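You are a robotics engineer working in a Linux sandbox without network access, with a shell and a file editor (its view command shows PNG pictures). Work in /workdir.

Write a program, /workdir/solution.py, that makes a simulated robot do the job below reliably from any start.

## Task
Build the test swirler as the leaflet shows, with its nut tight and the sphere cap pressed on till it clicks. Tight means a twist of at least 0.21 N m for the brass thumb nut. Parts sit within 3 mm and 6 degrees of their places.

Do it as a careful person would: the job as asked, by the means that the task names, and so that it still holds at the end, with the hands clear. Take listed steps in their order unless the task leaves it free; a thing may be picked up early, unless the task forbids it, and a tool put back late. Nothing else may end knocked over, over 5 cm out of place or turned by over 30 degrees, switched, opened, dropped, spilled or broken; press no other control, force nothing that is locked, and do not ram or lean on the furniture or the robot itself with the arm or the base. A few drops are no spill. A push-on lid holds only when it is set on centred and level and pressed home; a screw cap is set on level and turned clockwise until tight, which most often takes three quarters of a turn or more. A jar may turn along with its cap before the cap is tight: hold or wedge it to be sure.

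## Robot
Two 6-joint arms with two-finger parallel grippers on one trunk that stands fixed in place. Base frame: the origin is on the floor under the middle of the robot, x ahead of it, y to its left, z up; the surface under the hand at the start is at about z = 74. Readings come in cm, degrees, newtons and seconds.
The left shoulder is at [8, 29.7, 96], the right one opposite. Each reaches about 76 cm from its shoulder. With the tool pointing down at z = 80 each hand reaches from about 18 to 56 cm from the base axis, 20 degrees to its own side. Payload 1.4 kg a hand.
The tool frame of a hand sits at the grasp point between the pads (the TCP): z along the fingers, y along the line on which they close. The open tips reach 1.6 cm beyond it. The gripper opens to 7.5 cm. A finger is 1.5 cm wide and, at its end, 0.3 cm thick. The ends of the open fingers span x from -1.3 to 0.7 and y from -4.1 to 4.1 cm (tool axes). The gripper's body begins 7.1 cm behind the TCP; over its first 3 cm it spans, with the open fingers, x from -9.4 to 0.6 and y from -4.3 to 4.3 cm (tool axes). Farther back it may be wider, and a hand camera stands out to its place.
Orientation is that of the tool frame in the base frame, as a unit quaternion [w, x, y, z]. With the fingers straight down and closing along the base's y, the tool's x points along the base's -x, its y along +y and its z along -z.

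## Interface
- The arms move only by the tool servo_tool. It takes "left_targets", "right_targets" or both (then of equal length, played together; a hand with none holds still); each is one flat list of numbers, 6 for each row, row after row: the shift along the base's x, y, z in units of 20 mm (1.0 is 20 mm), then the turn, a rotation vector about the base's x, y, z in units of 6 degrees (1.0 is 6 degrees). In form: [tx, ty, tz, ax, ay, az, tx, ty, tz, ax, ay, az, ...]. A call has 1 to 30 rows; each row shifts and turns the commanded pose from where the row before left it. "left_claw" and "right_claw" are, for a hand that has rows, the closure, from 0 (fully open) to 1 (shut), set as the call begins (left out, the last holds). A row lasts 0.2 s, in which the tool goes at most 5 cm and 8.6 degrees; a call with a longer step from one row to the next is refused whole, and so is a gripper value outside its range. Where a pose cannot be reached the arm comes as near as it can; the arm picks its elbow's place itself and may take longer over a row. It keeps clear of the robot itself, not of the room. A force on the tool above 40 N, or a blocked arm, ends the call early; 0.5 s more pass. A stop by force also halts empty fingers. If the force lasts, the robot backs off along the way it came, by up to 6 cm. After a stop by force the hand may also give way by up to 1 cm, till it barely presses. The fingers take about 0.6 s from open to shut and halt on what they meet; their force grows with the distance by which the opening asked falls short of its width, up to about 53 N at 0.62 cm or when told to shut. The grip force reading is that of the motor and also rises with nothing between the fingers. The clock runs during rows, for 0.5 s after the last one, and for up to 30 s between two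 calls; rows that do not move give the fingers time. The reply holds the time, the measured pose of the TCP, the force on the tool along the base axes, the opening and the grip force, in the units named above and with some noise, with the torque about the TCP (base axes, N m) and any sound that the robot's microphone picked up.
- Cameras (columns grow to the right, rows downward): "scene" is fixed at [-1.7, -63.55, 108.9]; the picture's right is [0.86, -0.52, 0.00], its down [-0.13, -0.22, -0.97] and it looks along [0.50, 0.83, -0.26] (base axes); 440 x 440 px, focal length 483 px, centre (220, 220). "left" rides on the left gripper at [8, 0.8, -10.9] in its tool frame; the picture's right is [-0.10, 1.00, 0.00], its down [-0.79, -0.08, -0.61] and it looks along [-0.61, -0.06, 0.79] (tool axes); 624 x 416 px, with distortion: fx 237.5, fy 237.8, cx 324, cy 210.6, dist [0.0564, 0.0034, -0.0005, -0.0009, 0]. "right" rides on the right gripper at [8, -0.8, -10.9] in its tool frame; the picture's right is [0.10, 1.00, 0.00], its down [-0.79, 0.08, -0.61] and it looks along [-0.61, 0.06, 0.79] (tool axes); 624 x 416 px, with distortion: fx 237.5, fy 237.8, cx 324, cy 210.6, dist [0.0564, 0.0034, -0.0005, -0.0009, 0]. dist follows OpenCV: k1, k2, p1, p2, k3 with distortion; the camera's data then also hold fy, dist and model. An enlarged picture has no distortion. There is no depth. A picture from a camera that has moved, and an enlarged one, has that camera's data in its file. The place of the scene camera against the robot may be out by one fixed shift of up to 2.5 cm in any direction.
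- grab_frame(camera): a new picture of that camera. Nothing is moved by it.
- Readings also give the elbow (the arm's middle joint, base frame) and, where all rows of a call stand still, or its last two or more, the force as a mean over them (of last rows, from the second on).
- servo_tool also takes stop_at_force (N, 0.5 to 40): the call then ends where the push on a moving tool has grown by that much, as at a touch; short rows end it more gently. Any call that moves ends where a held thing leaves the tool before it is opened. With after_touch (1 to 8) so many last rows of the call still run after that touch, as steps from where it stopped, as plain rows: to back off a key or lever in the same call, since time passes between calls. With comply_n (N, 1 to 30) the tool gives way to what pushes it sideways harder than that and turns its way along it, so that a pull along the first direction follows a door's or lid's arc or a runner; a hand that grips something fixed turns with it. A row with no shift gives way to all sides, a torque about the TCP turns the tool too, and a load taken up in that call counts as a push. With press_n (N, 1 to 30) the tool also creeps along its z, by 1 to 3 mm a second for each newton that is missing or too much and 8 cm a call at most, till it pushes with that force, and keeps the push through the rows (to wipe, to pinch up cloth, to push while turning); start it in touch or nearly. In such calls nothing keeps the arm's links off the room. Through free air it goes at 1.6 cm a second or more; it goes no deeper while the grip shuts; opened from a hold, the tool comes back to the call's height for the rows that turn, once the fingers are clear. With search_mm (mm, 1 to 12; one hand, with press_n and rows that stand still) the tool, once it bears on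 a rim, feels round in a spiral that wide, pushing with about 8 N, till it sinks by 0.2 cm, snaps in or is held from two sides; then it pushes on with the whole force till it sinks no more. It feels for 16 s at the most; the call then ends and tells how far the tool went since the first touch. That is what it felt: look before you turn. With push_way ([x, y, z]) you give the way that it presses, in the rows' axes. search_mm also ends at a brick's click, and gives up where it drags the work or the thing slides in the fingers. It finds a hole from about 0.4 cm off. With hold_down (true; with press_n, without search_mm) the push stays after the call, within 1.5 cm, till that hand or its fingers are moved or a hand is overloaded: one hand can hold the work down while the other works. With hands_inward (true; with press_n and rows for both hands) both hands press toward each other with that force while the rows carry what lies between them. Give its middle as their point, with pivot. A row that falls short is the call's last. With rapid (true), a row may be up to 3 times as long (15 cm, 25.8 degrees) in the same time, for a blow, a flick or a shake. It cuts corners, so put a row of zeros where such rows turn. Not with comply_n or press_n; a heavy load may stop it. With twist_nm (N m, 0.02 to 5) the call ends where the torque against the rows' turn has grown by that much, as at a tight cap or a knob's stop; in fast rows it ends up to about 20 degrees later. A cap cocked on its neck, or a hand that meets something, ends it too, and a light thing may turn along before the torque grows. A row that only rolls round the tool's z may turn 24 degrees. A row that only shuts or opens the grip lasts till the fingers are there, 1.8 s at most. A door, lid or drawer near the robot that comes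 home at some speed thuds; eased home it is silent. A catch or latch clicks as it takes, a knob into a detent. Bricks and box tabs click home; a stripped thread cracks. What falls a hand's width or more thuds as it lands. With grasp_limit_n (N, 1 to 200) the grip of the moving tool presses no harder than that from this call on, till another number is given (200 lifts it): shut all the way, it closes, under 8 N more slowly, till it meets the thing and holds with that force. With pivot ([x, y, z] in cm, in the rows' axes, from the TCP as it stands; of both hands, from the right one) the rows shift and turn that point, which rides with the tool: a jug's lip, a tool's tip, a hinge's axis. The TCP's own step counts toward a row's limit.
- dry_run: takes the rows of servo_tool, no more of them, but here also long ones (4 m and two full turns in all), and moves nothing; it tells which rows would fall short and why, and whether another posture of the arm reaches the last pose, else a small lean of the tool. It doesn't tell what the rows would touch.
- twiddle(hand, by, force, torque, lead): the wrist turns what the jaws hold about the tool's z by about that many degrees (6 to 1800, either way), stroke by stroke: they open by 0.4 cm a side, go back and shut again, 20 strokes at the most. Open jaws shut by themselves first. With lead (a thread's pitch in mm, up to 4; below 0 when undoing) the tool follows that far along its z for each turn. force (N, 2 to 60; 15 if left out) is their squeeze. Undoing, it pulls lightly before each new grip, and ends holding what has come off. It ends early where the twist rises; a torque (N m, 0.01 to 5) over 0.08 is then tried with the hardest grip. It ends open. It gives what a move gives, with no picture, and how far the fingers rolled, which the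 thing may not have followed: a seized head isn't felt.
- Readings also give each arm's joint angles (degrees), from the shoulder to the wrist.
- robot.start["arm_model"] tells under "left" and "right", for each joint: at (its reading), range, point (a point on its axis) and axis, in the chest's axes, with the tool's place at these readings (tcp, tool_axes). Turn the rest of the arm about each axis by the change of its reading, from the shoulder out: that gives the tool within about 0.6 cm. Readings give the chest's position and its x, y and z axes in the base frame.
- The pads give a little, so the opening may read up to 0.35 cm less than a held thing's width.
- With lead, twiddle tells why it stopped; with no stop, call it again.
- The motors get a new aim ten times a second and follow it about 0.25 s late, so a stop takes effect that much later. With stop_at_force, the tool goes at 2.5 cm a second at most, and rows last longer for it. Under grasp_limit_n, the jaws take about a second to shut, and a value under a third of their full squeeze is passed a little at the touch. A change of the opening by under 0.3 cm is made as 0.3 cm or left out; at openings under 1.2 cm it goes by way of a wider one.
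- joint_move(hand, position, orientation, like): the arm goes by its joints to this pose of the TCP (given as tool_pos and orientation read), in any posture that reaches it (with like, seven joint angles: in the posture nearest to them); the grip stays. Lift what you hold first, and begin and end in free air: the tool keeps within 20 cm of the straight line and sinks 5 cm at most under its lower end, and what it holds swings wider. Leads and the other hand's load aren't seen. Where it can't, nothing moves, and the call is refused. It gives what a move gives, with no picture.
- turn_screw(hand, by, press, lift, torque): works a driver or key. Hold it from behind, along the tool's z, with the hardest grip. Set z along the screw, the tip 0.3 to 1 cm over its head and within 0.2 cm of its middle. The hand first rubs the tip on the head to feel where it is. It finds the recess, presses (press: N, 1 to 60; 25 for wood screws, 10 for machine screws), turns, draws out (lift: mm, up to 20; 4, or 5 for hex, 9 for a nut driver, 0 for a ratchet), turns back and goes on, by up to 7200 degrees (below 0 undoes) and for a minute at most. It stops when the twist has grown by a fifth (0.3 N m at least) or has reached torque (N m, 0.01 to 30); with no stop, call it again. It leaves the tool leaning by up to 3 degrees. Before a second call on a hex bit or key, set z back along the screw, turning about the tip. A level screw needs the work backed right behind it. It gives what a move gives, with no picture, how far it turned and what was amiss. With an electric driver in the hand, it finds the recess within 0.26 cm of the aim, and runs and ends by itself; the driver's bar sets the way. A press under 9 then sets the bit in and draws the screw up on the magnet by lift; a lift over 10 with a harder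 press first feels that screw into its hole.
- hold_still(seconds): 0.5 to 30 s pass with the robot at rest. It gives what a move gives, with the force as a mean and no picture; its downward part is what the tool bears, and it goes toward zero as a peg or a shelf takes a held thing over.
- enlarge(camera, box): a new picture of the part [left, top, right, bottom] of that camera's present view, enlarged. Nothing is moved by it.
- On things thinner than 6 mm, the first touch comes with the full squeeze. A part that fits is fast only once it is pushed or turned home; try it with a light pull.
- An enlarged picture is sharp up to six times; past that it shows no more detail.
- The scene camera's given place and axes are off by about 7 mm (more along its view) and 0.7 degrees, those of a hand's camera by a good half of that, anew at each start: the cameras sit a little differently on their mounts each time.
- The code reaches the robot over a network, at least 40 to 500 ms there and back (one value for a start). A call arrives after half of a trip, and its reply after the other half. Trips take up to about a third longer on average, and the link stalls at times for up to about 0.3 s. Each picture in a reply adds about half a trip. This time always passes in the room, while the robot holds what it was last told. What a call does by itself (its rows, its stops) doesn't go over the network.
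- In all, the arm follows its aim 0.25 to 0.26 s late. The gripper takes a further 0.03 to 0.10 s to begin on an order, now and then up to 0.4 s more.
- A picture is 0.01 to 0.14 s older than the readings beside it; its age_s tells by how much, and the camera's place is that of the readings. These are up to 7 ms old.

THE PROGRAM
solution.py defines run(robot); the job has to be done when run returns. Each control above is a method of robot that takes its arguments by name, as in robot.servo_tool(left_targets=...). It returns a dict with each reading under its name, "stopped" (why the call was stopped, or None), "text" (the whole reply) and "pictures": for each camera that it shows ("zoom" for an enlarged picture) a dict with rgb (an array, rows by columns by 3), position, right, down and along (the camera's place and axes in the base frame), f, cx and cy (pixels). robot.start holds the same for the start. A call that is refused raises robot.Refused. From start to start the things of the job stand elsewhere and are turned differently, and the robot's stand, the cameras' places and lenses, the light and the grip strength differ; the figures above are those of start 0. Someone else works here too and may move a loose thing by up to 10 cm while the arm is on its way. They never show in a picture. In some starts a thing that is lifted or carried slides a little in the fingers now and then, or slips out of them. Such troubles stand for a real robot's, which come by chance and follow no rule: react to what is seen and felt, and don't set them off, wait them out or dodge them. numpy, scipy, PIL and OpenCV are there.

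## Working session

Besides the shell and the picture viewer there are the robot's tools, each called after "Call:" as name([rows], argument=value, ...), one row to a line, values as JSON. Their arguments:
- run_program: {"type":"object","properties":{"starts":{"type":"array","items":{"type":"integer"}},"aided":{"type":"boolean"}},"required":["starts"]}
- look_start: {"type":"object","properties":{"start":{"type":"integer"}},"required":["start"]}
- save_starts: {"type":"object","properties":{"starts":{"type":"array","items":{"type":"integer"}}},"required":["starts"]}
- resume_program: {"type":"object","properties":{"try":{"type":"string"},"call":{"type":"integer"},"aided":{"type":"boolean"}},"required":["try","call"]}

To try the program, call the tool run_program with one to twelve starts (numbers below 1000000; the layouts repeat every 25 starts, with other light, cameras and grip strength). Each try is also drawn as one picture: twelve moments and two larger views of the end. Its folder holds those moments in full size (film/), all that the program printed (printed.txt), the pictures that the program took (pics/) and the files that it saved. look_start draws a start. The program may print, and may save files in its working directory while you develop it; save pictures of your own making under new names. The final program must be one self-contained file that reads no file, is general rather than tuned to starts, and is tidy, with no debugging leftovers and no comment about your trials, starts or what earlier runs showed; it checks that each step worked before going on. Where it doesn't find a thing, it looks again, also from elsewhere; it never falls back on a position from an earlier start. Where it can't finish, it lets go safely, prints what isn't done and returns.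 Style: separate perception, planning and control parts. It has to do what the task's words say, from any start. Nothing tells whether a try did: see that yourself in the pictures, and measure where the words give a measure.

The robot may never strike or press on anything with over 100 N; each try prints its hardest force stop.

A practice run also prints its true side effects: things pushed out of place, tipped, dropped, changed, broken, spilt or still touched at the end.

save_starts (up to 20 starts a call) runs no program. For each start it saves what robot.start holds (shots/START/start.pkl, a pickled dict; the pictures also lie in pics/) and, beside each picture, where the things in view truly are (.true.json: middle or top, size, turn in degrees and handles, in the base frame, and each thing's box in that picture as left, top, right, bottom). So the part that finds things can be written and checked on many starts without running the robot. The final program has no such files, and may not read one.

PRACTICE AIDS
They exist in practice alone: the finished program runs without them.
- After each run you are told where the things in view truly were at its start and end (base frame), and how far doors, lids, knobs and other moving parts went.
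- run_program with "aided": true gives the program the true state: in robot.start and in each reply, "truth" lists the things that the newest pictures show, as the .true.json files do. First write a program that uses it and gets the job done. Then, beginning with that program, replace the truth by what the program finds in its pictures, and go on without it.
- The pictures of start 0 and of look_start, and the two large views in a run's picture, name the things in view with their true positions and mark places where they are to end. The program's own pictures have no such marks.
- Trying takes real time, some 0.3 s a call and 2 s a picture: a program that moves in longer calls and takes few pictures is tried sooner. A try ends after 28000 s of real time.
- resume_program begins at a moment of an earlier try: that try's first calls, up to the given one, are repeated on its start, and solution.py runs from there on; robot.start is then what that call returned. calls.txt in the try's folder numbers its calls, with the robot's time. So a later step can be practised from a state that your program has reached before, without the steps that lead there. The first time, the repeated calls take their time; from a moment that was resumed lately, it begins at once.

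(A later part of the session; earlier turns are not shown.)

```bash
cd /workdir; cat src/h_survey.py src/i_eyes.py
```

```text
# =============================================================================
# Perception: the table top as a whole
# =============================================================================

class Grid:
    """Square cells over the table; rows run along the base's x, columns along its y."""

    LOW, HIGH = np.array([10.0, -62.0]), np.array([90.0, 66.0])

    def __init__(self, cell):
        self.cell = cell
        self.shape = tuple(((self.HIGH - self.LOW) / cell).astype(int))
        self.spots = self.LOW + cell * np.dstack(np.indices(self.shape))

    def index(self, spots):
        cells = np.round((spots[..., :2] - self.LOW) / self.cell).astype(int)
        return tuple(np.moveaxis(np.clip(cells, 0, np.subtract(self.shape, 1)), -1, 0))

    def cover(self, points):
        """The cells under the convex hull of some points."""
        corners = np.round((points[:, :2] - self.LOW) / self.cell).astype(np.int32)[:, ::-1]
        return cv2.fillConvexPoly(np.zeros(self.shape, np.uint8), cv2.convexHull(corners.copy()), 1) > 0

    def away(self, cells):
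        """From each cell to the nearest of the given ones."""
        return distance_transform_edt(~cells) * self.cell


class View:
    """A whole picture with each pixel named by its colour, judged against the table's."""

    # Log ratios of red and of blue to green, less those of the table.
    TINTS = {'table': (0, 0), 'grey': (0.13, 0.10), 'red': (1.25, -0.07),
             'blue': (-0.33, 0.62), 'brass': (0.37, -0.87)}
    NAMES = list(TINTS) + ['other', 'hidden']

    def __init__(self, picture, hand, read, hidden):
        """hidden: sets of points whose hulls block the view."""
        self.picture, self.hand, self.read = picture, hand, read
        blocked = np.zeros(picture.rgb.shape[:2], np.uint8)
        for points in hidden:
            cv2.fillConvexPoly(blocked, cv2.convexHull(picture.pixels(points).astype(np.int32)), 1)
        blocked = cv2.dilate(blocked, np.ones((15, 15), np.uint8)) > 0
        self.names = np.where(blocked, self.NAMES.index('hidden'), 0).astype(np.uint8)
        tones = np.log(cv2.GaussianBlur(picture.rgb.astype(np.float32), (0, 0), 1.0) + 8)
        tones = np.dstack([tones[..., 0] - tones[..., 1], tones[..., 2] - tones[..., 1], tones[..., 1]])
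        tones -= self._table_tone(tones)
        misses = norm(tones[:, :, None, :2] - np.array(list(self.TINTS.values()), np.float32), axis=-1)
        table = ((misses[..., 0] < 0.08) & (tones[..., 2] > -0.9)).astype(np.uint8)
        table = cv2.morphologyEx(cv2.medianBlur(table, 3), cv2.MORPH_OPEN, np.ones((3, 3), np.uint8))
        misses[..., 0] = np.inf
        names = np.where(misses.min(2) < 0.45, misses.argmin(2), self.NAMES.index('other'))
        self.names[~blocked] = np.where(table, 0, names)[~blocked]
        self.brightness = tones[..., 2]

    def _table_tone(self, tones):
        """The commonest of the greener tones in the middle of the table."""
        spots = np.array(list(itertools.product(range(30, 62), range(-25, 38), [TABLE])))
        seen, pixels = self.look(spots)
        found = tones[pixels][seen]
        found = found[found[:, :2].sum(1) < np.percentile(found[:, :2].sum(1), 70)]
        near = norm(found[:, None, :2] - found[::10, :2], axis=2) < 0.04
        return np.median(found[near[:, near.sum(0).argmax()]], 0)

    def look(self, points):
        """Which points are in view, and their pixels as array indices."""
        ahead = apply(inv(self.picture.camera), points)
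        pixels = self.picture.pixels(points)
        seen = self.picture.shows(pixels) & (ahead[..., 2] > 0.4 * norm(ahead, axis=-1))
        columns, rows = np.moveaxis(np.where(seen[..., None], np.round(pixels), 0).astype(int), -1, 0)
        return seen & (self.names[rows, columns] != self.NAMES.index('hidden')), (rows, columns)


class Survey:
    """Some views laid over each other on the table's plane."""

    GRID = Grid(0.25)
    BRIGHTNESS = {'black': (-9, -0.3), 'dark': (-0.8, 0.15), 'light': (-0.1, 9)}

    def __init__(self, views):
        self.views = views
        points = np.dstack([self.GRID.spots, np.full(self.GRID.shape, TABLE + 0.5)])
        self.counts = np.zeros((len(View.NAMES),) + self.GRID.shape, np.float32)
        self.brightness = np.zeros(self.GRID.shape, np.float32)
        for view in views:
            seen, pixels = view.look(points)
            weight = seen * (30 / norm(points - view.picture.camera[:3, 3], axis=2)) ** 4
            for index, counts in enumerate(self.counts):
                counts += weight * (view.names[pixels] == index)
            self.brightness += weight * view.brightness[pixels]
        self.total = self.counts.sum(0)

    def _mean(self, values, kernel):
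        def blurred(image):
            return cv2.filter2D(image.astype(np.float32), -1, kernel / kernel.sum())
        return blurred(values / (self.total + 1e-6)) / np.maximum(blurred(self.total > 0), 0.8)

    def _kernels(self, points):
        """A footprint round its middle, and a band round that."""
        cell = self.GRID.cell
        half = int((norm(points, axis=1).max() + 2) / cell)
        inside = np.zeros((2 * half + 1,) * 2, np.uint8)
        corners = cv2.convexHull(np.round(16 * (points[:, ::-1] / cell + half)).astype(np.int32))
        cv2.fillConvexPoly(inside, corners, 1, shift=4)
        away = distance_transform_edt(1 - inside) * cell
        return inside.astype(np.float32), ((away > 0.3) & (away < 1.4)).astype(np.float32)

    def candidates(self, kind, least=0.2):
        """Scores and poses of the patches that have this kind's colour and outline, best first."""
        grey = kind.colour in self.BRIGHTNESS
        table, counts = self.counts[[0, View.NAMES.index('grey' if grey else kind.colour)]]
        low, high = self.BRIGHTNESS.get(kind.colour, (-9, 9))
        best, chosen, poses = np.zeros(self.GRID.shape), np.zeros(self.GRID.shape, int), []
        for rest in kind.rests:
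            for T in [turn(z=angle) @ rest for angle in kind.headings(rest)]:
                inside, band = self._kernels(apply(T, kind.points)[:, :2])
                brightness = self._mean(self.brightness, inside)
                outline = self._mean(self.total - table, inside) + self._mean(table, band) - 1
                score = (outline * np.minimum(self._mean(counts, inside) / 0.6, 1) ** 2
                         * (brightness > low) * (brightness < high))
                chosen[score > best] = len(poses)
                best = np.maximum(best, score)
                poses.append(T)
        found = []
        while best.max() > least and len(found) < 6:
            cell = np.unravel_index(best.argmax(), best.shape)
            spot = self.GRID.spots[cell]
            found.append((best[cell], shift(*spot, TABLE) @ poses[chosen[cell]]))
            best[norm(self.GRID.spots - spot, axis=2) < kind.radius + 1] = 0
        return found

    def surroundings(self, things):
        """All but the given things, as high as the lowest sight lines to the table that pass over it."""
        grid = Surroundings.GRID
        table = (self.counts[0] > 0.25 * self.total)[self.GRID.index(grid.spots)]
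        for thing in things:
            table |= grid.away(grid.cover(apply(thing.pose, thing.kind.points))) < 1.2
        patches = label(table)[0]
        table = patches == np.bincount(patches[table]).argmax()
        table = ~binary_opening(~table, np.ones((2, 2)), border_value=1)
        heights = np.where(table, 0.0, Surroundings.TOP)
        for height in np.r_[1:12, 12:Surroundings.TOP:2]:
            undecided = heights > height
            points = np.c_[grid.spots[undecided], np.full(undecided.sum(), TABLE + height)]
            passes = 0
            for view in self.views:
                seen, pixels = view.look(points)
                eye = view.picture.camera[:3, 3]
                lands = eye + (points - eye) * (eye[2] - TABLE) / max(eye[2] - TABLE - height, 0.1)
                passes = passes | (seen & (view.names[pixels] == 0) & table[grid.index(lands)])
            heights[undecided] = np.where(passes, height, Surroundings.TOP)
        heights = np.minimum(heights, Surroundings.UNSEEN)
        room = grid.cover(np.vstack([grid.spots[table], grid.LOW, (grid.LOW[0], AIRSPACE[1])]))
        heights[room & (grid.spots[..., 0] < 36) & (table.cumsum(0) == 0)] = 0
        return Surroundings(table, heights)


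class Surroundings:
    """The walls and other people's things, as a height map."""

    GRID, TOP = Grid(0.5), 36.0
    UNSEEN = np.where((GRID.spots < AIRSPACE[:2]).all(-1), AIRSPACE[2] - TABLE, TOP)

    def __init__(self, table=np.zeros(GRID.shape, bool), heights=UNSEEN):
        self.table, self.heights = table, heights
        self.table_room = self.GRID.away(~table)
        solid = np.arange(0, self.TOP, self.GRID.cell) < heights[..., None]
        self.field = (self.GRID.cell * distance_transform_edt(~solid)).astype(np.float32)

    def room_on_table(self, spots):
        return self.table_room[self.GRID.index(spots)]

    def distance(self, points):
        level = np.clip((points[..., 2] - TABLE) / self.GRID.cell, 0, self.field.shape[2] - 1)
        return self.field[(*self.GRID.index(points), level.astype(int))] - self.GRID.cell


# =============================================================================
# Perception: measuring things from close by
# =============================================================================

class Eyes:
    GOOD, SURE = 0.45, 0.55  # shares of a shape's edges that have to be found

    def __init__(self, world, calibration):
        self.world, self.calibration = world, calibration

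    def close_up(self, arm, thing, slack):
        points = apply(thing.pose, thing.kind.points)
        return arm.picture(points + unit(points - thing.middle) * slack)

    def view(self, arm):
        """A whole picture, sorted by colour."""
        picture, tool = arm.picture(), arm.pose
        hidden = [apply(tool @ T, part.corners) for part, T, _ in hand_shape(arm.gap).members]
        hidden += [apply(thing.pose, thing.kind.points) for thing in self.world.carried_by(arm)]
        return View(picture, arm.hand, arm.read, hidden)

    def survey(self, views):
        for view in views:
            view.picture.camera = self.calibration.camera(view.hand, view.read)
        return Survey(views)

    def fingers(self, arm, doubt):
        """Learns from the fingers how the camera sits on the hand."""
        picture = arm.picture(apply(arm.pose, list(itertools.product([0], (-4.5, 4.5), (-3, 3)))))
        picture.camera = self.calibration.mount(arm.hand)
        fit = Fit(picture, finger_edges(arm.gap), np.eye(4), doubt)
        shown(picture, fit, 'fingers', fit.step)
        return fit.support > self.SURE and self.calibration.learn_fingers(
            arm.hand, inv(picture.camera) @ fit.pose, fit.information)

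    def sight_plate(self, arm, rough, anew=False):
        """Learns from the plate where the camera is; anew, also where the plate is."""
        plate = self.world.plate
        picture = self.close_up(arm, plate, 4 if rough else 1)
        fit = self.fit(arm, picture, [plate], plate.pose,
                       *(((2, 2, 1, 2.5, 2.5, 4), range(-15, 16, 10)) if rough else ((0.5, 0.5, 0.5, 1, 1, 1.5),)))
        if fit.support < self.SURE:
            return not rough and self.sight_plate(arm, True)
        if anew:
            self.calibration.put_plate(fit.pose)
        learnt = self.calibration.learn_plate(arm.hand, arm.read, inv(picture.camera) @ fit.pose, fit.information)
        plate.put(self.calibration.plate())
        return learnt

    def covers(self, arm, picture, own):
        """What may stand between the camera and these things."""
        eye, near = picture.camera[:3, 3], []
        sight = own[0].middle - eye
        for other in self.world.things:
            share = np.clip((other.middle - eye) @ sight / (sight @ sight), 0, 1)
            if other not in own and (norm(eye + share * sight - other.middle)
                                     < other.kind.reach + own[0].kind.reach):
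                near.append((other.kind.shape, other.pose))
        return Group([(hand_shape(arm.gap + 0.25), arm.pose)] + near)

    @staticmethod
    def body(things, frame):
        return Group([(thing.kind.shape, inv(frame) @ thing.pose) for thing in things])

    def fit(self, arm, picture, own, frame, doubt, turns=(0,)):
        """Fits some things as one body; doubt and the turns to try count in the given frame."""
        shape, covers = self.body(own, frame), self.covers(arm, picture, own)
        best = max((Fit(picture, shape, frame @ turn(z=angle), doubt, covers) for angle in turns),
                   key=lambda fit: fit.support)
        best.motion = best.pose @ inv(frame)
        shown(picture, best, own[0].kind.name, best.step)
        return best

    def standing(self, arm, thing, picture=None, without=None, doubt=(0.6, 0.6, 0.2, 0.4, 0.4, 2), turns=(0,)):
        """A thing on the table as it is seen from here; None if it isn't about where it was."""
        picture = picture or self.close_up(arm, thing, 1.5)
        own = [part for part in [thing] + self.world.carried_by(thing) if part is not without]
        frame = shift(*thing.middle[:2], TABLE)
        fit = self.fit(arm, picture, own, frame, doubt, turns)
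        if fit.support < self.GOOD:
            return None
        seen = fit.motion @ thing.pose
        level = shift(*fit.pose[:2, 3], TABLE) @ turn(z=heading(fit.pose[:3, 0]))
        thing.put(level @ inv(frame) @ thing.pose)
        return seen

    def identify(self, arm, thing):
        """Tells whether a thing is truly about where a survey put it, and how it is turned."""
        if thing.kind is PLATE:
            turns = range(0, 360 if self.world.carried_by(thing) else 40, 10)
        elif len(thing.kind.headings(thing.pose)) > 1:
            turns = (0, -10, 10, 180, 170, 190)
        else:
            turns = (0,)
        picture = self.close_up(arm, thing, 2.5)
        return self.standing(arm, thing, picture, doubt=(1, 1, 0.2, 0.4, 0.4, 4), turns=turns) is not None

    def locate(self, arm, thing):
        """Like standing, but also for a thing in a host."""
        if thing.host is None:
            return self.standing(arm, thing)
        seen = self.standing(arm, thing.host, self.close_up(arm, thing, 3.5))
        return None if seen is None else seen @ thing.local

    def held(self, arm, thing):
        """Measures how a thing sits in the fingers; False if it isn't seen there."""
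        picture, own = self.close_up(arm, thing, 1.0), [thing] + self.world.carried_by(thing)
        frame = arm.pose @ shift(z=PAD)
        shape, covers = self.body(own, frame), self.covers(arm, picture, own)
        method = EdgeOnFit if thing.kind is VANE and arm.gap < 1 else GripFit
        fits = [method(picture, shape, frame, covers)]
        fits += [method(picture, shape, guess, covers) for guess in fits[0].other_guesses()]
        fit = max(fits, key=lambda fit: fit.support * fit.likelihood(to_step(inv(frame) @ fit.pose)))
        if method is EdgeOnFit and fit.support >= self.GOOD:
            fit = Fit(picture, shape, fit.pose, (0, 0.04, 0, 0.4, 0, 0.4), covers)
        shown(picture, fit, 'held ' + thing.kind.name, to_step(inv(frame) @ fit.pose))
        if fit.support < 0.8 * self.GOOD:
            return False
        thing.put(fit.pose @ inv(frame) @ thing.pose, arm)
        return True

    def seated(self, arm, thing):
        """How far (a step) a thing is from where it was put in its host; None if it isn't seen."""
        picture = self.close_up(arm, thing, 3.5)
        host = self.standing(arm, thing.host, picture, without=thing)
        if host is None:
            return None
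        true_place = thing.host.pose
        thing.host.put(host)
        fit = self.fit(arm, picture, [thing], thing.pose, (0.1, 0.1, 0.3, 1.5, 1.5, 1.5))
        thing.host.put(true_place)
        return fit.step if fit.support >= self.GOOD else None
```

```bash
cd /workdir; cat src/k_plan.py src/l_strategy.py
```

```text
# =============================================================================
# Planning: clearance, routes, and how to take a part from one place to another
# =============================================================================

def straight(A, B, stride=2.0):
    """Poses along the straight line from A to B, without A."""
    step = difference(A, B)
    count = int(np.ceil(max(norm(step[:3]) / stride, norm(step[3:]) / 7, 1e-6)))
    return [moved(A, step * k / count) for k in range(1, count + 1)]


def raised(T, height):
    return shift(z=height) @ T


class World:
    """The kit's things and their surroundings, as obstacles."""

    FAR = 3.0

    def __init__(self):
        self.things = [Thing(kind) for kind in (PLATE, RACK, HUB, SHROUD, PLUG, COLLAR, NUT, CAP)]
        self.plate, self.rack = self.things[:2]
        for slot in RACK_SLOTS:
            self.things.append(Thing(VANE))
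            self.things[-1].put(self.rack.pose @ slot @ SUNK, self.rack)
        self.surroundings = Surroundings()

    def all(self, kind):
        return [thing for thing in self.things if thing.kind is kind]

    def carried_by(self, host):
        """All that goes where the host goes."""
        direct = [thing for thing in self.things if thing.host is host]
        return direct + [other for thing in direct for other in self.carried_by(thing)]

    @contextmanager
    def supposing(self, thing, place):
        """Lets a thing be somewhere else for a while."""
        before = thing.host, thing.local
        thing.put(place)
        try:
            yield
        finally:
            thing.host, thing.local = before

    def room_on_table(self, spots, without):
        """From each spot to the nearest outline of a thing or of the free table."""
        outlines = np.vstack([apply(thing.pose, thing.kind.points)[:, :2] for thing in self.things
                              if thing.host is None and thing not in without])
        return np.minimum(cKDTree(outlines).query(spots)[0], self.surroundings.room_on_table(spots))

    def unclaimed(self, spot):
        """Whether nothing that is known stands at a spot on the table."""
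        mapped = self.surroundings.table.any()
        return ((not mapped or self.surroundings.room_on_table(spot) > 0)
                and all(thing.kind.shape.distance(apply(inv(thing.pose), spot + 0.5 * UP)) > 0
                        and norm((thing.middle - spot)[:2]) > 0.7 * thing.kind.radius
                        for thing in self.things if thing.host is None))

    def distance(self, points, without=()):
        """From each point to the nearest thing, up to FAR."""
        flat = points.reshape(-1, 3)
        low, high = flat.min(0), flat.max(0)
        nearest = np.minimum(self.surroundings.distance(flat), self.FAR)
        for thing in self.things:
            if thing in without:
                continue
            middle, reach = thing.middle, thing.kind.reach + self.FAR
            if norm(np.clip(middle, low, high) - middle) < reach:
                near = np.flatnonzero(((flat - middle) ** 2).sum(1) < reach ** 2)
                found = thing.kind.shape.distance(apply(inv(thing.pose), flat[near]))
                nearest[near] = np.minimum(nearest[near], found)
        return nearest.reshape(points.shape[:-1])

    def clearance(self, tools, points, margins=0.0, without=()):
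        """For each tool pose: the room between its points and the things, and the table."""
        tools = np.asarray(tools)
        spread = points @ tools[:, :3, :3].transpose(0, 2, 1) + tools[:, None, :3, 3]
        return ((self.distance(spread, without) - margins).min(1),
                (spread[..., 2] - TABLE - margins).min(1))


Transfer = namedtuple('Transfer', 'cost hand thing grip')
Target = namedtuple('Target', 'host places travel spinning', defaults=[True])  # in the host's frame


def places_of(target, kind):
    """All poses in which a part of this kind fills the target, in its host's frame."""
    symmetries = kind.symmetries if target.spinning else [np.eye(4)]
    return np.array([place @ S for place in target.places for S in symmetries])


def grip_on(arm, thing):
    return Grip(inv(thing.local), arm.gap, 0)


def frame_of(target):
    return np.eye(4) if target.host is None else target.host.pose


class Planner:
    JOINT_ROOM = 3.0
    ROOM = 1.5  # kept round the hand on its way
    APPROACH = 3.5  # the hand comes straight down from this high
    HOVER = 1.5  # a part is lined up this high over the mouth of its seat
    OPENING, LETTING_GO = 1.4, 0.8  # the gap beyond a part's width
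    AT_HOME = box((-13, 30), (-9, 9), (-40, 3))  # the space that a waiting arm takes, in its tool's frame

    def __init__(self, world, calibration):
        self.world, self.calibration = world, calibration
        self.random = np.random.default_rng(0)

    def joint_room(self, hand, tools):
        return self.calibration.chains[hand].margin(self.calibration.joints(hand, tools))

    def home(self, hand):
        return shift(25, self.calibration.chains[hand].base[1], 98) @ POINTING_DOWN

    def room(self, hand, tools, points, margins, without=()):
        """For each tool pose: how far its points are from all else, the other arm at home included."""
        tools = np.asarray(tools)
        spread = points @ tools[:, :3, :3].transpose(0, 2, 1) + tools[:, None, :3, 3]
        other = self.AT_HOME.distance(apply(inv(self.home(other_hand(hand))), spread)).min(1)
        return np.min([other, *self.world.clearance(tools, points, margins, without)], 0)

    def viewpoints(self, hand, target, points, margins, without=()):
        """Free poses, drawn by chance, from which the hand's camera sees a point; the nearest first."""
        eyes = self.random.uniform((18, -36, 98), (56, 36, 113), (2500, 3))
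        eyes = eyes[np.argsort(norm(eyes - target, axis=1))[:700]]
        ahead = heading(target[:2] - self.calibration.chains[hand].base)
        tools = np.array([aimed(eye, target, ahead + self.random.uniform(-100, 100)) for eye in eyes])
        tools = tools[self.joint_room(hand, tools) > 8]
        tools = tools[(tools[:, 2] @ np.c_[points, np.ones(len(points))].T).min(1) > AIRSPACE[2] + 2]
        if len(tools) == 0:
            return tools
        return tools[self.room(hand, tools, points[::2], margins[::2], without) > 1]

    def varied(self, hand, tools, count):
        """Some of the poses, with joint angles as unlike as can be; a middling one first."""
        q = self.calibration.joints(hand, tools) / [1, 1, 1, 1, 1, 3]
        chosen = [np.argmin(norm(q - q.mean(0), axis=1))]
        while len(chosen) < count:
            chosen.append(np.argmax(norm(q[:, None] - q[chosen], axis=2).min(1)))
        return tools[chosen[:1] + sorted(chosen[1:], key=lambda i: q[i, 5])]

    def stroke(self, hand, tool, gap, without):
        """The longest free clockwise turn of an upright tool: its first and last angle from the given pose."""
        angles = np.arange(360, -361, -4)
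        tools = np.array([tool @ turn(z=-angle) for angle in angles])
        free = ((self.joint_room(hand, tools) > self.JOINT_ROOM)
                & (self.joint_room(hand, raised(tools, self.APPROACH)) > 0)
                & (self.room(hand, tools, hand_points(gap), HAND_MARGINS, without) > 0.1))
        runs = label(free)[0]
        if not runs.any():
            return None
        longest = angles[runs == np.bincount(runs[free]).argmax()]
        return longest[0], longest[-1]

    def posture_costs(self, hand, tools, rise):
        """How awkward each tool pose is; infinite if it, or the way up from it, is out of reach."""
        room = np.minimum(self.joint_room(hand, tools), self.joint_room(hand, raised(tools, rise)))
        roll = np.nan_to_num(self.calibration.joints(hand, tools)[:, 5])
        cost = (np.degrees(np.arccos(np.clip(-tools[:, 2, 2], -1, 1))) / 50 + 3 * abs(tools[:, 2, 1])
                + np.maximum(15 - room, 0) / 12 + abs(roll) / 300)
        return np.where(room > self.JOINT_ROOM, cost, np.inf)

    def best_pose(self, hand, tools, rise, gap, without, least=0.08):
        """The cost and index of the best of some tool poses, to be left straight upward."""
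        costs, best = self.posture_costs(hand, tools, rise), (np.inf, None)
        heights = np.linspace(0, rise, 2 + int(rise / 3))
        for i in np.argsort(costs):
            if costs[i] >= best[0]:
                break
            things, table = self.world.clearance([raised(tools[i], h) for h in heights],
                                                 hand_points(gap), HAND_MARGINS, without)
            if min(things.min(), table.min()) > least:
                best = min(best, (costs[i] + 1.5 * max(0, 1 - things.min()) ** 2, i), key=lambda b: b[0])
        return best

    def placing(self, hand, thing, grip, target, least=0.08):
        """The cost of the best place in the target for a part held so, and that place."""
        places = places_of(target, thing.kind)
        cost, i = self.best_pose(hand, frame_of(target) @ places @ grip.pose, target.travel + self.HOVER,
                                 grip.width + self.LETTING_GO, [thing] + self.world.carried_by(thing), least)
        return cost, None if i is None else places[i]

    def transfer(self, things, target, hands=HANDS):
        """The best way to take one of the things into the target in one grip; None if there is none."""
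        kind, options = things[0].kind, []
        places = frame_of(target) @ places_of(target, kind)
        grips, symmetries = kind.grips, kind.symmetries
        if not target.spinning:
            grips = [grip._replace(pose=S @ grip.pose) for grip in grips for S in symmetries]
            symmetries = np.eye(4)[None]
        for hand, grip in itertools.product(hands, grips):
            fixed = grip.cost + 0.5 * hands.index(hand)
            placing = self.posture_costs(hand, places @ grip.pose, target.travel + self.HOVER).min()
            for thing in things:
                tools = thing.pose @ symmetries @ grip.pose
                least = fixed + placing + self.posture_costs(hand, tools, self.APPROACH).min()
                options.append((least, fixed, hand, thing, grip, tools))
        best, placings = Transfer(np.inf, None, None, None), {}
        for least, fixed, hand, thing, grip, tools in sorted(options, key=lambda option: option[0]):
            if least >= best.cost:
                break
            key = hand, id(grip)
            if key not in placings:
                placings[key] = self.placing(hand, thing, grip, target)[0]
            if fixed + placings[key] < best.cost:
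                cost, i = self.best_pose(hand, tools, self.APPROACH, grip.width + self.OPENING, [thing])
                if fixed + placings[key] + cost < best.cost:
                    best = Transfer(fixed + placings[key] + cost, hand, thing,
                                    grip._replace(pose=symmetries[i] @ grip.pose))
        return None if best.hand is None else best

    def peering(self, hand, hover, kind):
        """A pose near hover from which the camera sees past the part in the hand."""
        ahead = unit(hover[:3, 0] * [1, 1, 0])
        for angle in (180, 135, -135, 90, -90, 0) if kind is SHROUD else ():
            aside = shift(*(turn(z=angle)[:3, :3] @ ahead * 7)) @ hover
            if self.joint_room(hand, aside) > 1:
                return aside
        return max((raised(hover, -drop) for drop in (0, 1.5)), key=lambda T: min(self.joint_room(hand, T), 1))

    def sweep(self, hand, A, B):
        """Poses on the way from A to B with all joints turning evenly, without A."""
        chain = self.calibration.chains[hand]
        q0, q1 = chain.joints(A), chain.joints(B)
        fine = [chain.forward(q) for q in np.linspace(q0, q1, 5)]
        steps = np.array([difference(a, b) for a, b in zip(fine, fine[1:])])
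        count = int(np.ceil(4 * max(norm(steps[:, :3], axis=1).max() / 2.5,
                                    norm(steps[:, 3:], axis=1).max() / 7, 1e-6)))
        return [chain.forward(q) for q in np.linspace(q0, q1, count + 1)[1:-1]] + [B]

    def lifted(self, hand, T, height):
        """T brought up to a height, and drawn in toward the arm's base as far as that needs."""
        T = raised(T, max(height - T[2, 3], 0))
        inward = np.r_[unit(self.calibration.chains[hand].base - T[:2, 3]), 0]
        for back in range(0, 16):
            drawn = shift(*(back * inward)) @ T
            if self.joint_room(hand, drawn) > 1:
                return drawn
        return None

    def corners(self, hand, start, goal):
        """Ways to try between two poses: first ever higher arches, then detours."""
        low = max(start[2, 3], goal[2, 3])
        for height in low + np.array([0, 2, 4, 7, 10, 13, 16]):
            yield [start, self.lifted(hand, start, height), self.lifted(hand, goal, height), goal]
        for _ in range(40):
            height = low + self.random.uniform(0, 14)
            detour = moved(between(start, goal, self.random.uniform()),
                           self.random.normal(size=6) * [8, 8, 0, 8, 8, 30])
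            yield [start, *(self.lifted(hand, T, height) for T in (start, detour, goal)), goal]

    def route(self, hand, start, goal, points, margins, without=()):
        """Rows for a free way between two poses, slow where it is tight; None if there is none."""
        room = partial(self.room, hand, points=points, margins=margins, without=without)
        ends, best, least = room([start, goal]), None, 1.0
        for corners in self.corners(hand, start, goal):
            if any(T is None for T in corners):
                continue
            tools = [T for A, B in zip(corners, corners[1:]) if norm(difference(A, B)) > 1e-3
                     for T in self.sweep(hand, A, B)] or [goal]
            fine = np.array([T for A, B in zip([start] + tools, tools) for T in (between(A, B, 0.5), B)])
            away = np.stack([norm(fine[:, :3, 3] - T[:3, 3], axis=1) for T in (start, goal)], 1)
            wanted = np.minimum((ends - 0.15 + 0.15 * np.maximum(away - 5, 0)).min(1), self.ROOM)
            found = room(fine)
            shortfall = (wanted - found).max()
            if shortfall < least and found.min() > min(ends.min() - 0.15, 0.3):
                tight = minimum_filter1d(found, 5) < 0.9 * self.ROOM
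                best, least = list(fine[tight | (np.arange(len(fine)) % 2 == 1)]), shortfall
                if shortfall <= 0:
                    break
        return best


def aimed(eye, target, facing):
    """A tool pose whose camera, at eye, sees the target clear of the fingers."""
    z = unit(np.subtract(target, eye))
    y = unit(np.cross(z, turn(z=facing)[:3, :3] @ [-1, 0, 0]))
    return pose(np.stack([np.cross(y, z), y, z], 1), eye) @ turn(y=16) @ shift(-8, 0, 10.9)


# =============================================================================
# Planning: which move comes next
# =============================================================================

Move = namedtuple('Move', 'transfer target')


class Strategy:
    EASY = 2.2  # a transfer that costs more is worth a move that prepares it
    SPOTS = np.array(list(itertools.product(np.arange(26.0, 52), np.arange(-18.0, 42))))

    def __init__(self, world, planner):
        self.world, self.planner, self.plate = world, planner, world.plate

    def loose(self, kind):
        return [thing for thing in self.world.all(kind) if thing.host is not self.plate]

    def vacant(self, host, places, kind):
        filled = [apply(thing.local, kind.middle) for thing in self.world.all(kind) if thing.host is host]
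        return [place for place in places
                if all(norm(apply(place, kind.middle) - middle) > 1.2 for middle in filled)]

    def seats(self, kind):
        return Target(self.plate, self.vacant(self.plate, kind.seats, kind), kind.travel)

    def next_move(self, kind):
        """The move that puts a part of this kind on the plate, or that prepares for it."""
        settling = self.settle_plate()
        if settling:
            return settling
        things, seats = self.loose(kind), self.seats(kind)
        direct = self.planner.transfer(things, seats)
        if direct is None or direct.cost > self.EASY:
            to_beat = np.inf if direct is None else direct.cost - 0.7
            helping = self.help_vanes(things, to_beat) if kind is VANE else self.relay(things[0], seats, to_beat)
            if helping:
                return helping
        return direct and Move(direct, seats)

    def work_costs(self, spots):
        """How bad spots are for the plate, by the left arm's reach and its room to turn above them."""
        reach = norm(spots - self.planner.calibration.chains['left'].base, axis=-1)
        overhead = self.world.surroundings.distance(np.c_[spots, np.full(len(spots), TABLE + 24)])
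        return np.maximum(reach - 42, 0) + np.maximum(32 - reach, 0) + np.maximum(15 - overhead, 0)

    def settle_plate(self):
        """A move toward having the plate at a good spot for the work; None if it is at one."""
        plate, here = self.plate, self.plate.pose[:2, 3]
        if self.work_costs(here[None])[0] < 2.5:
            return None
        small = [thing for thing in self.world.things if thing.host is None and thing.kind in ORDER]
        spots = self.SPOTS[self.work_costs(self.SPOTS) < 1.5]
        spots = spots[self.world.room_on_table(spots, [plate] + small) > PLATE.radius + 1.2]
        gaps = np.array([norm(spots - thing.middle[:2], axis=1) - thing.kind.radius - PLATE.radius
                         for thing in small] + [np.full(len(spots), 9.0)])
        room = np.minimum(self.world.room_on_table(spots, [plate] + small) - PLATE.radius,
                          np.where(gaps > 1, gaps, 9).min(0))
        costs = (self.work_costs(spots) + 4 * (gaps <= 1).sum(0) + np.maximum(3 - room, 0)
                 + norm(spots - here, axis=1) / 20)
        for i in np.argsort(costs)[:30:3]:
            target = Target(None, [shift(*spots[i], TABLE)], 0)
            blockers = [thing for thing, gap in zip(small, gaps[:, i]) if gap <= 1]
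            move = self.set_aside(blockers[0], spots[i]) if blockers else self.move([plate], target)
            if move:
                return move
        return None

    def move(self, things, target):
        transfer = self.planner.transfer(things, target)
        return transfer and Move(transfer, target)

    def set_aside(self, thing, reserved):
        """Takes a part out of the way of a spot that the plate is to have."""
        for spot in self.free_spots(thing, reserved)[:8]:
            move = self.move([thing], Target(None, [shift(*spot, TABLE) @ thing.kind.rests[0]], 0))
            if move:
                return move
        return None

    def put_away(self, arm, thing):
        """Where a part that is in the hand can be left; None if there is no such place."""
        targets = [Target(None, [shift(*spot, TABLE) @ turn(z=angle) @ rest for rest in thing.kind.rests
                                 for angle in (range(0, 360, 30) if lean(rest) > 1 else [0])], 0)
                   for spot in self.free_spots(thing)[:10]]
        if thing.kind is VANE:
            targets.insert(0, Target(self.world.rack, self.rack_slots(), SLOT_DEPTH))
        for target in targets:
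            if target.places and self.planner.placing(arm.hand, thing, grip_on(arm, thing), target)[1] is not None:
                return target
        return None

    def rack_slots(self):
        return self.vacant(self.world.rack, [slot @ SUNK for slot in RACK_SLOTS], VANE)

    def relay(self, thing, seats, to_beat):
        """Takes a part to a spot on the table from which its seat is easier to reach."""
        best, least = None, np.inf
        for spot in self.free_spots(thing)[:12]:
            for place in [shift(*spot, TABLE) @ turn(z=angle) @ rest for rest in thing.kind.rests
                          for angle in (range(0, 360, 60) if lean(rest) > 1 else [0])]:
                with self.world.supposing(thing, place):
                    onward = self.planner.transfer([thing], seats)
                if onward and onward.cost < min(to_beat, least):
                    target = Target(None, [place], 0)
                    there = self.planner.transfer([thing], target)
                    if there and there.cost + onward.cost < least:
                        best, least = Move(there, target), there.cost + onward.cost
        return best

    def free_spots(self, thing, reserved=None):
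        """Places on the table with room for a thing and the hand round it, the handiest first."""
        grid = self.SPOTS
        room = self.world.room_on_table(grid, [thing]) - thing.kind.radius
        if reserved is not None:
            room = np.minimum(room, norm(grid - reserved, axis=1) - PLATE.radius - thing.kind.radius)
        reach = np.max([norm(grid - chain.base, axis=1) for chain in self.planner.calibration.chains.values()], 0)
        cost = np.maximum(reach - 42, 0) / 5 + np.maximum(5 - room, 0)
        spots = []
        for i in np.argsort(cost):
            if room[i] > 1.5 and all(norm(grid[i] - spot) > 3 for spot in spots):
                spots.append(grid[i])
        return spots

    def plain_cost(self, vane):
        """The cost of taking a vane upright by its faces."""
        grip = VANE.grips[0]
        return self.planner.best_pose('left', vane.pose @ VANE.symmetries @ grip.pose, Planner.APPROACH,
                                      grip.width + Planner.OPENING, [vane])[0]

    def help_vanes(self, vanes, to_beat):
        """Turns the plate if a vane is handy, else takes a vane to a handier slot of the rack."""
        handiest = min(vanes, key=self.plain_cost)
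        if self.plain_cost(handiest) < 1.2:
            return self.turn_plate(handiest, to_beat)
        rack, options = self.world.rack, []
        for slot in self.rack_slots():
            with self.world.supposing(handiest, rack.pose @ slot):
                options.append((self.plain_cost(handiest), slot))
        handy = [slot for cost, slot in options if cost < min(1.2, min(c for c, _ in options) + 0.2)]
        return self.move(vanes, Target(rack, handy, SLOT_DEPTH)) if handy else None

    def turn_plate(self, vane, to_beat):
        """Turns the plate so that most of its vacant slots are easy to reach."""
        plate, grip = self.plate, VANE.grips[0]
        vacant, options = self.seats(VANE).places, []
        for angle in range(-180, 180, 20):
            place = plate.pose @ turn(z=angle)
            with self.world.supposing(plate, place):
                costs = [self.planner.placing('left', vane, grip, Target(plate, [seat], SLOT_DEPTH))[0]
                         for seat in vacant]
            if min(costs) + self.plain_cost(vane) < min(to_beat, self.EASY):
                options.append((np.minimum(costs, 3).sum() + abs(angle) / 400, place))
        for _, place in sorted(options, key=lambda option: option[0]):
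            move = self.move([plate], Target(None, [place], 0, spinning=False))
            if move:
                return move
        return None
```

```bash
cd /workdir; cat src/m_control.py src/n_job.py
```

```text
# =============================================================================
# Control: one arm, moved in true poses
# =============================================================================

class Trouble(Exception):
    """A move didn't work; lost is the thing that isn't where it was believed to be, if any."""

    def __init__(self, what, lost=None):
        super().__init__(what)
        self.lost = lost


def pose_read(readings, hand):
    w, x, y, z = readings[hand + '_orientation']
    return pose(Rotation.from_quat([x, y, z, w]).as_matrix(), readings[hand + '_tool_pos'])


def camera_read(data):
    u, _, v = np.linalg.svd(np.stack([data['right'], data['down'], data['along']], 1))
    return pose(u @ v, data['position'])


class Arm:
    ROW_UNITS = np.array([2, 2, 2, 6, 6, 6])

    def __init__(self, robot, hand, calibration):
        self.robot, self.hand, self.calibration = robot, hand, calibration
        self.reply = robot.start
        self.read = self.aim = pose_read(self.reply, hand)
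        self.heard = ''
        self.lift = 0.0  # N, upward: what the command is set to exert
        self.touching = False  # whether the tool may be held off its aim by what it touches

    @property
    def pose(self):
        """The tool's true pose."""
        return self.calibration.tool(self.hand, self.read)

    @property
    def gap(self):
        return self.reply[self.hand + '_finger_gap']

    @property
    def twist(self):
        """N m against a clockwise turn about the vertical."""
        return self.reply[self.hand + '_ft_torque'][2]

    def joint_room(self, tools):
        return self.calibration.chains[self.hand].margin(self.calibration.joints(self.hand, np.array(tools)))

    def call(self, name, **arguments):
        try:
            self.reply = getattr(self.robot, name)(**arguments)
        except self.robot.Refused as refusal:
            raise Trouble('the robot refused a call: %s' % refusal)
        self.heard += self.reply.get('heard', '')
        self.read = self.aim = pose_read(self.reply, self.hand)
        return self.reply

    def follow(self, tools, rest=2, gap=None, lift=None, touching=False, **options):
        """Runs through the poses, a row each, and tells whether it got to the end."""
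        chain = self.calibration.chains[self.hand]
        only_friction = norm(difference(self.aim, self.read)[:3]) < 0.3
        if tools and (self.joint_room(tools) < -2).any():
            raise Trouble('a pose is out of reach of the %s arm' % self.hand)
        reads = [between(self.aim, self.read, 0 if self.touching else 0.6 if only_friction else 1)]
        reads += [self.calibration.reading(self.hand, T) for T in tools]
        lifts = np.linspace(self.lift, self.lift if lift is None else lift, len(reads))
        commands = [chain.straining(T, force * UP) for T, force in zip(reads, lifts)]
        rows = [difference(A, B) / self.ROW_UNITS for A, B in zip(commands, commands[1:])]
        rows += [np.zeros(6)] * rest
        if gap is not None:
            options[self.hand + '_claw'] = float(np.clip(1 - gap / FULL_GAP, 0, 1))
        for first in range(0, len(rows), 30):
            options[self.hand + '_targets'] = np.ravel(rows[first:first + 30]).tolist()
            if self.call('servo_tool', **options)['stopped']:
                note('STOP', self.reply['stopped'])
                self.lift, self.touching = 0.0, False
                return False
        self.aim, self.lift, self.touching = reads[-1], lifts[-1], touching
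        return True

    def glide(self, goal, stride=1.0, **options):
        begin = self.calibration.tool(self.hand, self.aim) if self.touching else self.pose
        return self.follow(straight(begin, goal, stride), **options)

    def strain(self, lift):
        """Stays in place and takes up an upward force; a negative one presses down."""
        here = self.calibration.tool(self.hand, self.aim) if self.touching else self.pose
        return self.follow([here] * (2 + int(abs(lift - self.lift) / 3)), lift=lift, touching=self.touching)

    def settle(self, goal, tolerance=0.06):
        """Works off the sideways lag that the joints' friction leaves."""
        for _ in range(4):
            miss = difference(self.pose, goal)
            if norm(miss * [1, 1, 0, 0.1, 0.1, 0.1]) < tolerance:
                return
            self.glide(raised(goal, -miss[2]), 0.5)

    def open(self, gap):
        self.follow([], rest=3, gap=gap, touching=self.touching)

    def shut(self):
        self.follow([], rest=6, gap=0)

    def picture(self, points=None):
        """A picture from this hand's camera: whole, or enlarged round some points."""
        if points is None:
            data = self.robot.grab_frame(camera=self.hand)['pictures'][self.hand]
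        else:
            whole = Picture(self.robot.start['pictures'][self.hand],
                            self.calibration.camera(self.hand, self.read))
            data = self.robot.enlarge(camera=self.hand, box=whole.frame_round(points))['pictures']['zoom']
        self.read = camera_read(data) @ inv(self.calibration.mounts[self.hand])
        return Picture(data, self.calibration.camera(self.hand, self.read))


# =============================================================================
# Control: taking parts and putting them down
# =============================================================================

class Handler:
    def __init__(self, arms, world, planner, eyes):
        self.arms, self.world, self.planner, self.eyes = arms, world, planner, eyes

    def outline(self, arm):
        """Points of the hand and its load in the tool's frame, their margins, and the load."""
        load = self.world.carried_by(arm)
        points = np.vstack([hand_points(arm.gap)]
                           + [apply(inv(arm.pose) @ thing.pose, thing.kind.points) for thing in load])
        return points, np.r_[HAND_MARGINS, np.zeros(len(points) - len(HAND_MARGINS))], load

    def travel(self, arm, goal):
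        way = self.planner.route(arm.hand, arm.pose, goal, *self.outline(arm))
        if way is None:
            raise Trouble('no free way for the %s arm' % arm.hand)
        if not arm.follow(way):
            raise Trouble('the %s arm was stopped on its way' % arm.hand)

    def park(self, arm):
        home = self.planner.home(arm.hand)
        if norm(difference(arm.pose, home)[:3]) > 3:
            self.travel(arm, home)

    def arm(self, hand):
        """An arm to work with; the other one gets out of its way."""
        self.park(self.arms[other_hand(hand)])
        return self.arms[hand]

    def carry(self, move):
        arm, thing = self.arm(move.transfer.hand), move.transfer.thing
        self.take(arm, thing, move.transfer.grip)
        self.put(arm, thing, move.target)

    def put(self, arm, thing, target):
        (self.set_down if target.host is None else self.insert)(arm, thing, target)

    def reach(self, arm, thing, grip):
        """Shuts the fingers on a part; gives its pose as seen, and the tool's before they shut."""
        arm.open(grip.width + Planner.OPENING)
        self.travel(arm, raised(thing.pose @ grip.pose, Planner.APPROACH))
        seen = self.eyes.locate(arm, thing)
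        if seen is None:
            raise Trouble('the %s is not where it was' % thing.kind.name, thing.host or thing)
        goal = seen @ grip.pose
        arm.glide(raised(goal, Planner.APPROACH - 0.8))
        if not arm.glide(raised(goal, 0.5), 0.5, stop_at_force=12):
            arm.glide(raised(arm.pose, Planner.APPROACH))
            raise Trouble('the fingers met something', thing.host or thing)
        arm.glide(goal, 0.4)
        arm.settle(goal, 0.12)
        before = arm.pose
        arm.shut()
        note('shut', thing.kind.name, arm.gap, grip.width, difference(goal, before)[:3], difference(goal, arm.pose))
        if abs(arm.gap + 0.12 - grip.width) > 0.3:
            arm.open(grip.width + Planner.OPENING)
            arm.glide(raised(arm.pose, Planner.APPROACH))
            raise Trouble('the fingers missed the %s' % thing.kind.name, thing.host or thing)
        return seen, before

    def take(self, arm, thing, grip):
        seen, before = self.reach(arm, thing, grip)
        self.hold(arm, thing, seen)
        weight = sum(part.kind.weight for part in self.world.carried_by(arm))
        if weight > 3:
            arm.strain(weight)
        arm.glide(raised(before, Planner.APPROACH if weight < 3 else 2), 0.7)
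        note('lifted', difference(before, arm.pose), arm.reply[arm.hand + '_ft_force'])

    @staticmethod
    def hold(arm, thing, seen):
        """The closing fingers have centred the thing between them."""
        thing.put(seen, arm)
        thing.local = shift(y=-apply(thing.local, thing.kind.middle)[1]) @ thing.local

    def check_hold(self, arm, thing):
        if arm.gap < 0.2 or not self.eyes.held(arm, thing):
            raise Trouble('the %s is not in the fingers' % thing.kind.name, thing)

    def best_place(self, arm, thing, target):
        place = self.planner.placing(arm.hand, thing, grip_on(arm, thing), target, -0.3)[1]
        if place is None:
            raise Trouble('no place for the %s as it is held' % thing.kind.name)
        return place

    def set_down(self, arm, thing, target):
        place = self.best_place(arm, thing, target)
        self.travel(arm, raised(place @ inv(thing.local), 2))
        self.check_hold(arm, thing)
        goal = place @ inv(thing.local)
        arm.glide(raised(goal, 1.0), 0.5)
        arm.glide(raised(goal, -0.3), 0.3, touching=True)
        if arm.lift:
            arm.strain(0)
        note('down', difference(goal, arm.pose), arm.reply[arm.hand + '_ft_force'])
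        self.release(arm, thing, place, None)

    def insert(self, arm, thing, target):
        self.check_hold(arm, thing)
        for attempt in range(4):
            place = self.best_place(arm, thing, target)
            goal = self.line_up(arm, thing, target, place)
            if self.lower(arm, goal, target.travel) and (thing.kind is not CAP or self.press(arm)):
                break
            arm.glide(raised(goal, target.travel + Planner.HOVER))
        else:
            raise Trouble('the %s does not go in' % thing.kind.name)
        self.release(arm, thing, target.host.pose @ place, target.host)
        note('seated', self.eyes.seated(arm, thing))

    def line_up(self, arm, thing, target, place):
        """Brings a part over its place; gives the tool's pose with the part home."""
        hover = raised(target.host.pose @ place @ inv(thing.local), target.travel + Planner.HOVER + 1.5)
        self.travel(arm, self.planner.peering(arm.hand, hover, thing.kind))
        picture = self.eyes.close_up(arm, target.host, 1)
        host = self.eyes.standing(arm, target.host, picture)
        if host is None:
            raise Trouble('the %s is not where it was' % target.host.kind.name, target.host)
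        self.check_hold(arm, thing)
        return host @ place @ inv(thing.local)

    def lower(self, arm, goal, travel):
        """Lowers a part into the mouth of its seat and on; False if it is held up."""
        arm.glide(raised(goal, travel + 1.3))
        arm.glide(raised(goal, travel + 0.45), 0.4)
        arm.settle(raised(goal, travel + 0.45))
        note('mouth', difference(raised(goal, travel + 0.45), arm.pose))
        inside = raised(goal, max(travel - 1.5, -0.3))
        arm.glide(inside, 0.25, stop_at_force=12, touching=True)
        note('in', difference(inside, arm.pose), arm.reply[arm.hand + '_ft_force'])
        if difference(inside, arm.pose)[2] > 0.75:
            return False
        if travel > 1.2:
            arm.glide(raised(goal, -0.3), 0.5, stop_at_force=12, touching=True)
            note('home', difference(goal, arm.pose), arm.reply[arm.hand + '_ft_force'])
        return difference(goal, arm.pose)[2] < 0.45

    @staticmethod
    def press(arm):
        """Presses ever harder until a snap is heard."""
        arm.heard = ''
        for force in range(6, 27, 3):
            if not arm.strain(-force) or 'snap' in arm.heard:
                break
        note('pressed', force, arm.heard, arm.reply[arm.hand + '_ft_force'])
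        arm.strain(0)
        return 'snap' in arm.heard

    def release(self, arm, thing, place, host):
        arm.open(arm.gap + Planner.LETTING_GO + 0.2)
        thing.put(place, host)
        arm.glide(raised(arm.pose, Planner.APPROACH))


class Spanner:
    """Screws the nut down with the left hand, stroke by stroke."""

    GRIP = Grip(shift(z=0.7) @ POINTING_DOWN @ shift(z=-PAD), 2.95, 0)
    NEEDED, AIMED_AT = 0.22, 0.32  # N m beyond the friction of free turning
    BEARING = 0.08  # N m at which the nut has met the collar
    LONGEST = 1.6 * 360 * (THREAD_TOP - NUT_HOME) / PITCH

    def __init__(self, handler):
        self.handler = handler
        self.twists = []  # (degrees turned, N m read)

    @property
    def turned(self):
        return self.twists[-1][0] if self.twists else 0

    def gains(self):
        """Each twist so far beyond the friction of free turning, as the mean of two readings."""
        angles, twists = np.array([(0, 0)] + self.twists).T
        free = twists[angles < self.turned - 240]
        return angles[1:], (twists[1:] + twists[:-1]) / 2 - np.clip(np.median(free) if len(free) else 1, 0, 0.15)

    def ended(self):
        """The twist is there, or it has stopped growing as the fingers slip."""
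        angles, gains = self.gains()
        slack = np.r_[0, angles[gains < self.AIMED_AT / 2]][-1]
        return bool(self.twists) and (gains[-1] > self.AIMED_AT or self.turned - slack > 110
                                      or self.turned > self.LONGEST)

    def tighten(self, nut):
        handler, arm = self.handler, self.handler.arm('left')
        stack = [nut.host] + handler.world.carried_by(nut.host)
        gap = self.GRIP.width + Planner.LETTING_GO + 0.3
        span = handler.planner.stroke(arm.hand, nut.pose @ self.GRIP.pose, gap, stack)
        if span is None or span[0] - span[1] < 50:
            raise Trouble('there is no room to turn the nut')
        first, last = span
        seen, _ = handler.reach(arm, nut, self.GRIP._replace(pose=turn(z=first) @ self.GRIP.pose))
        axis = shift(*seen[:3, 3]) @ turn(z=heading(seen[:3, 0]))

        def tool(angle):
            return axis @ shift(z=-min(PITCH * self.turned / 360, THREAD_TOP - NUT_HOME)) @ turn(z=angle) @ self.GRIP.pose

        while True:
            self.stroke(arm, tool, first, last)
            arm.strain(0)
            arm.open(gap)
            if self.ended():
                break
            arm.follow([tool(angle) for angle in np.linspace(last, first, 2 + (first - last) // 8)[1:]])
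            arm.settle(tool(first), 0.12)
            arm.shut()
        arm.glide(raised(arm.pose, Planner.APPROACH))
        nut.local = raised(nut.local, NUT_HOME - nut.local[2, 3])
        note('seated', handler.eyes.seated(arm, nut), self.turned, self.gains()[1][-8:])
        if self.gains()[1][-10:].max() < self.NEEDED:
            raise Trouble('the nut does not get tight')

    def stroke(self, arm, tool, angle, last):
        """One clockwise stroke; once the nut bears, in short steps that press the plate down against spinning."""
        while angle > last and not self.ended():
            bearing = bool(self.twists) and self.gains()[1][-1] > self.BEARING
            step = min(12 if bearing else 48, angle - last)
            way = [tool(a) for a in np.linspace(angle, angle - step, 2 + (step - 1) // 8)[1:]]
            if not arm.follow(way, rest=3, lift=-9 if bearing else -3, touching=True):
                raise Trouble('the hand was stopped at the nut')
            angle -= step
            self.twists.append((self.turned + step, arm.twist))
            note('twist', self.turned, arm.twist, arm.reply[arm.hand + '_ft_force'], arm.heard)
```

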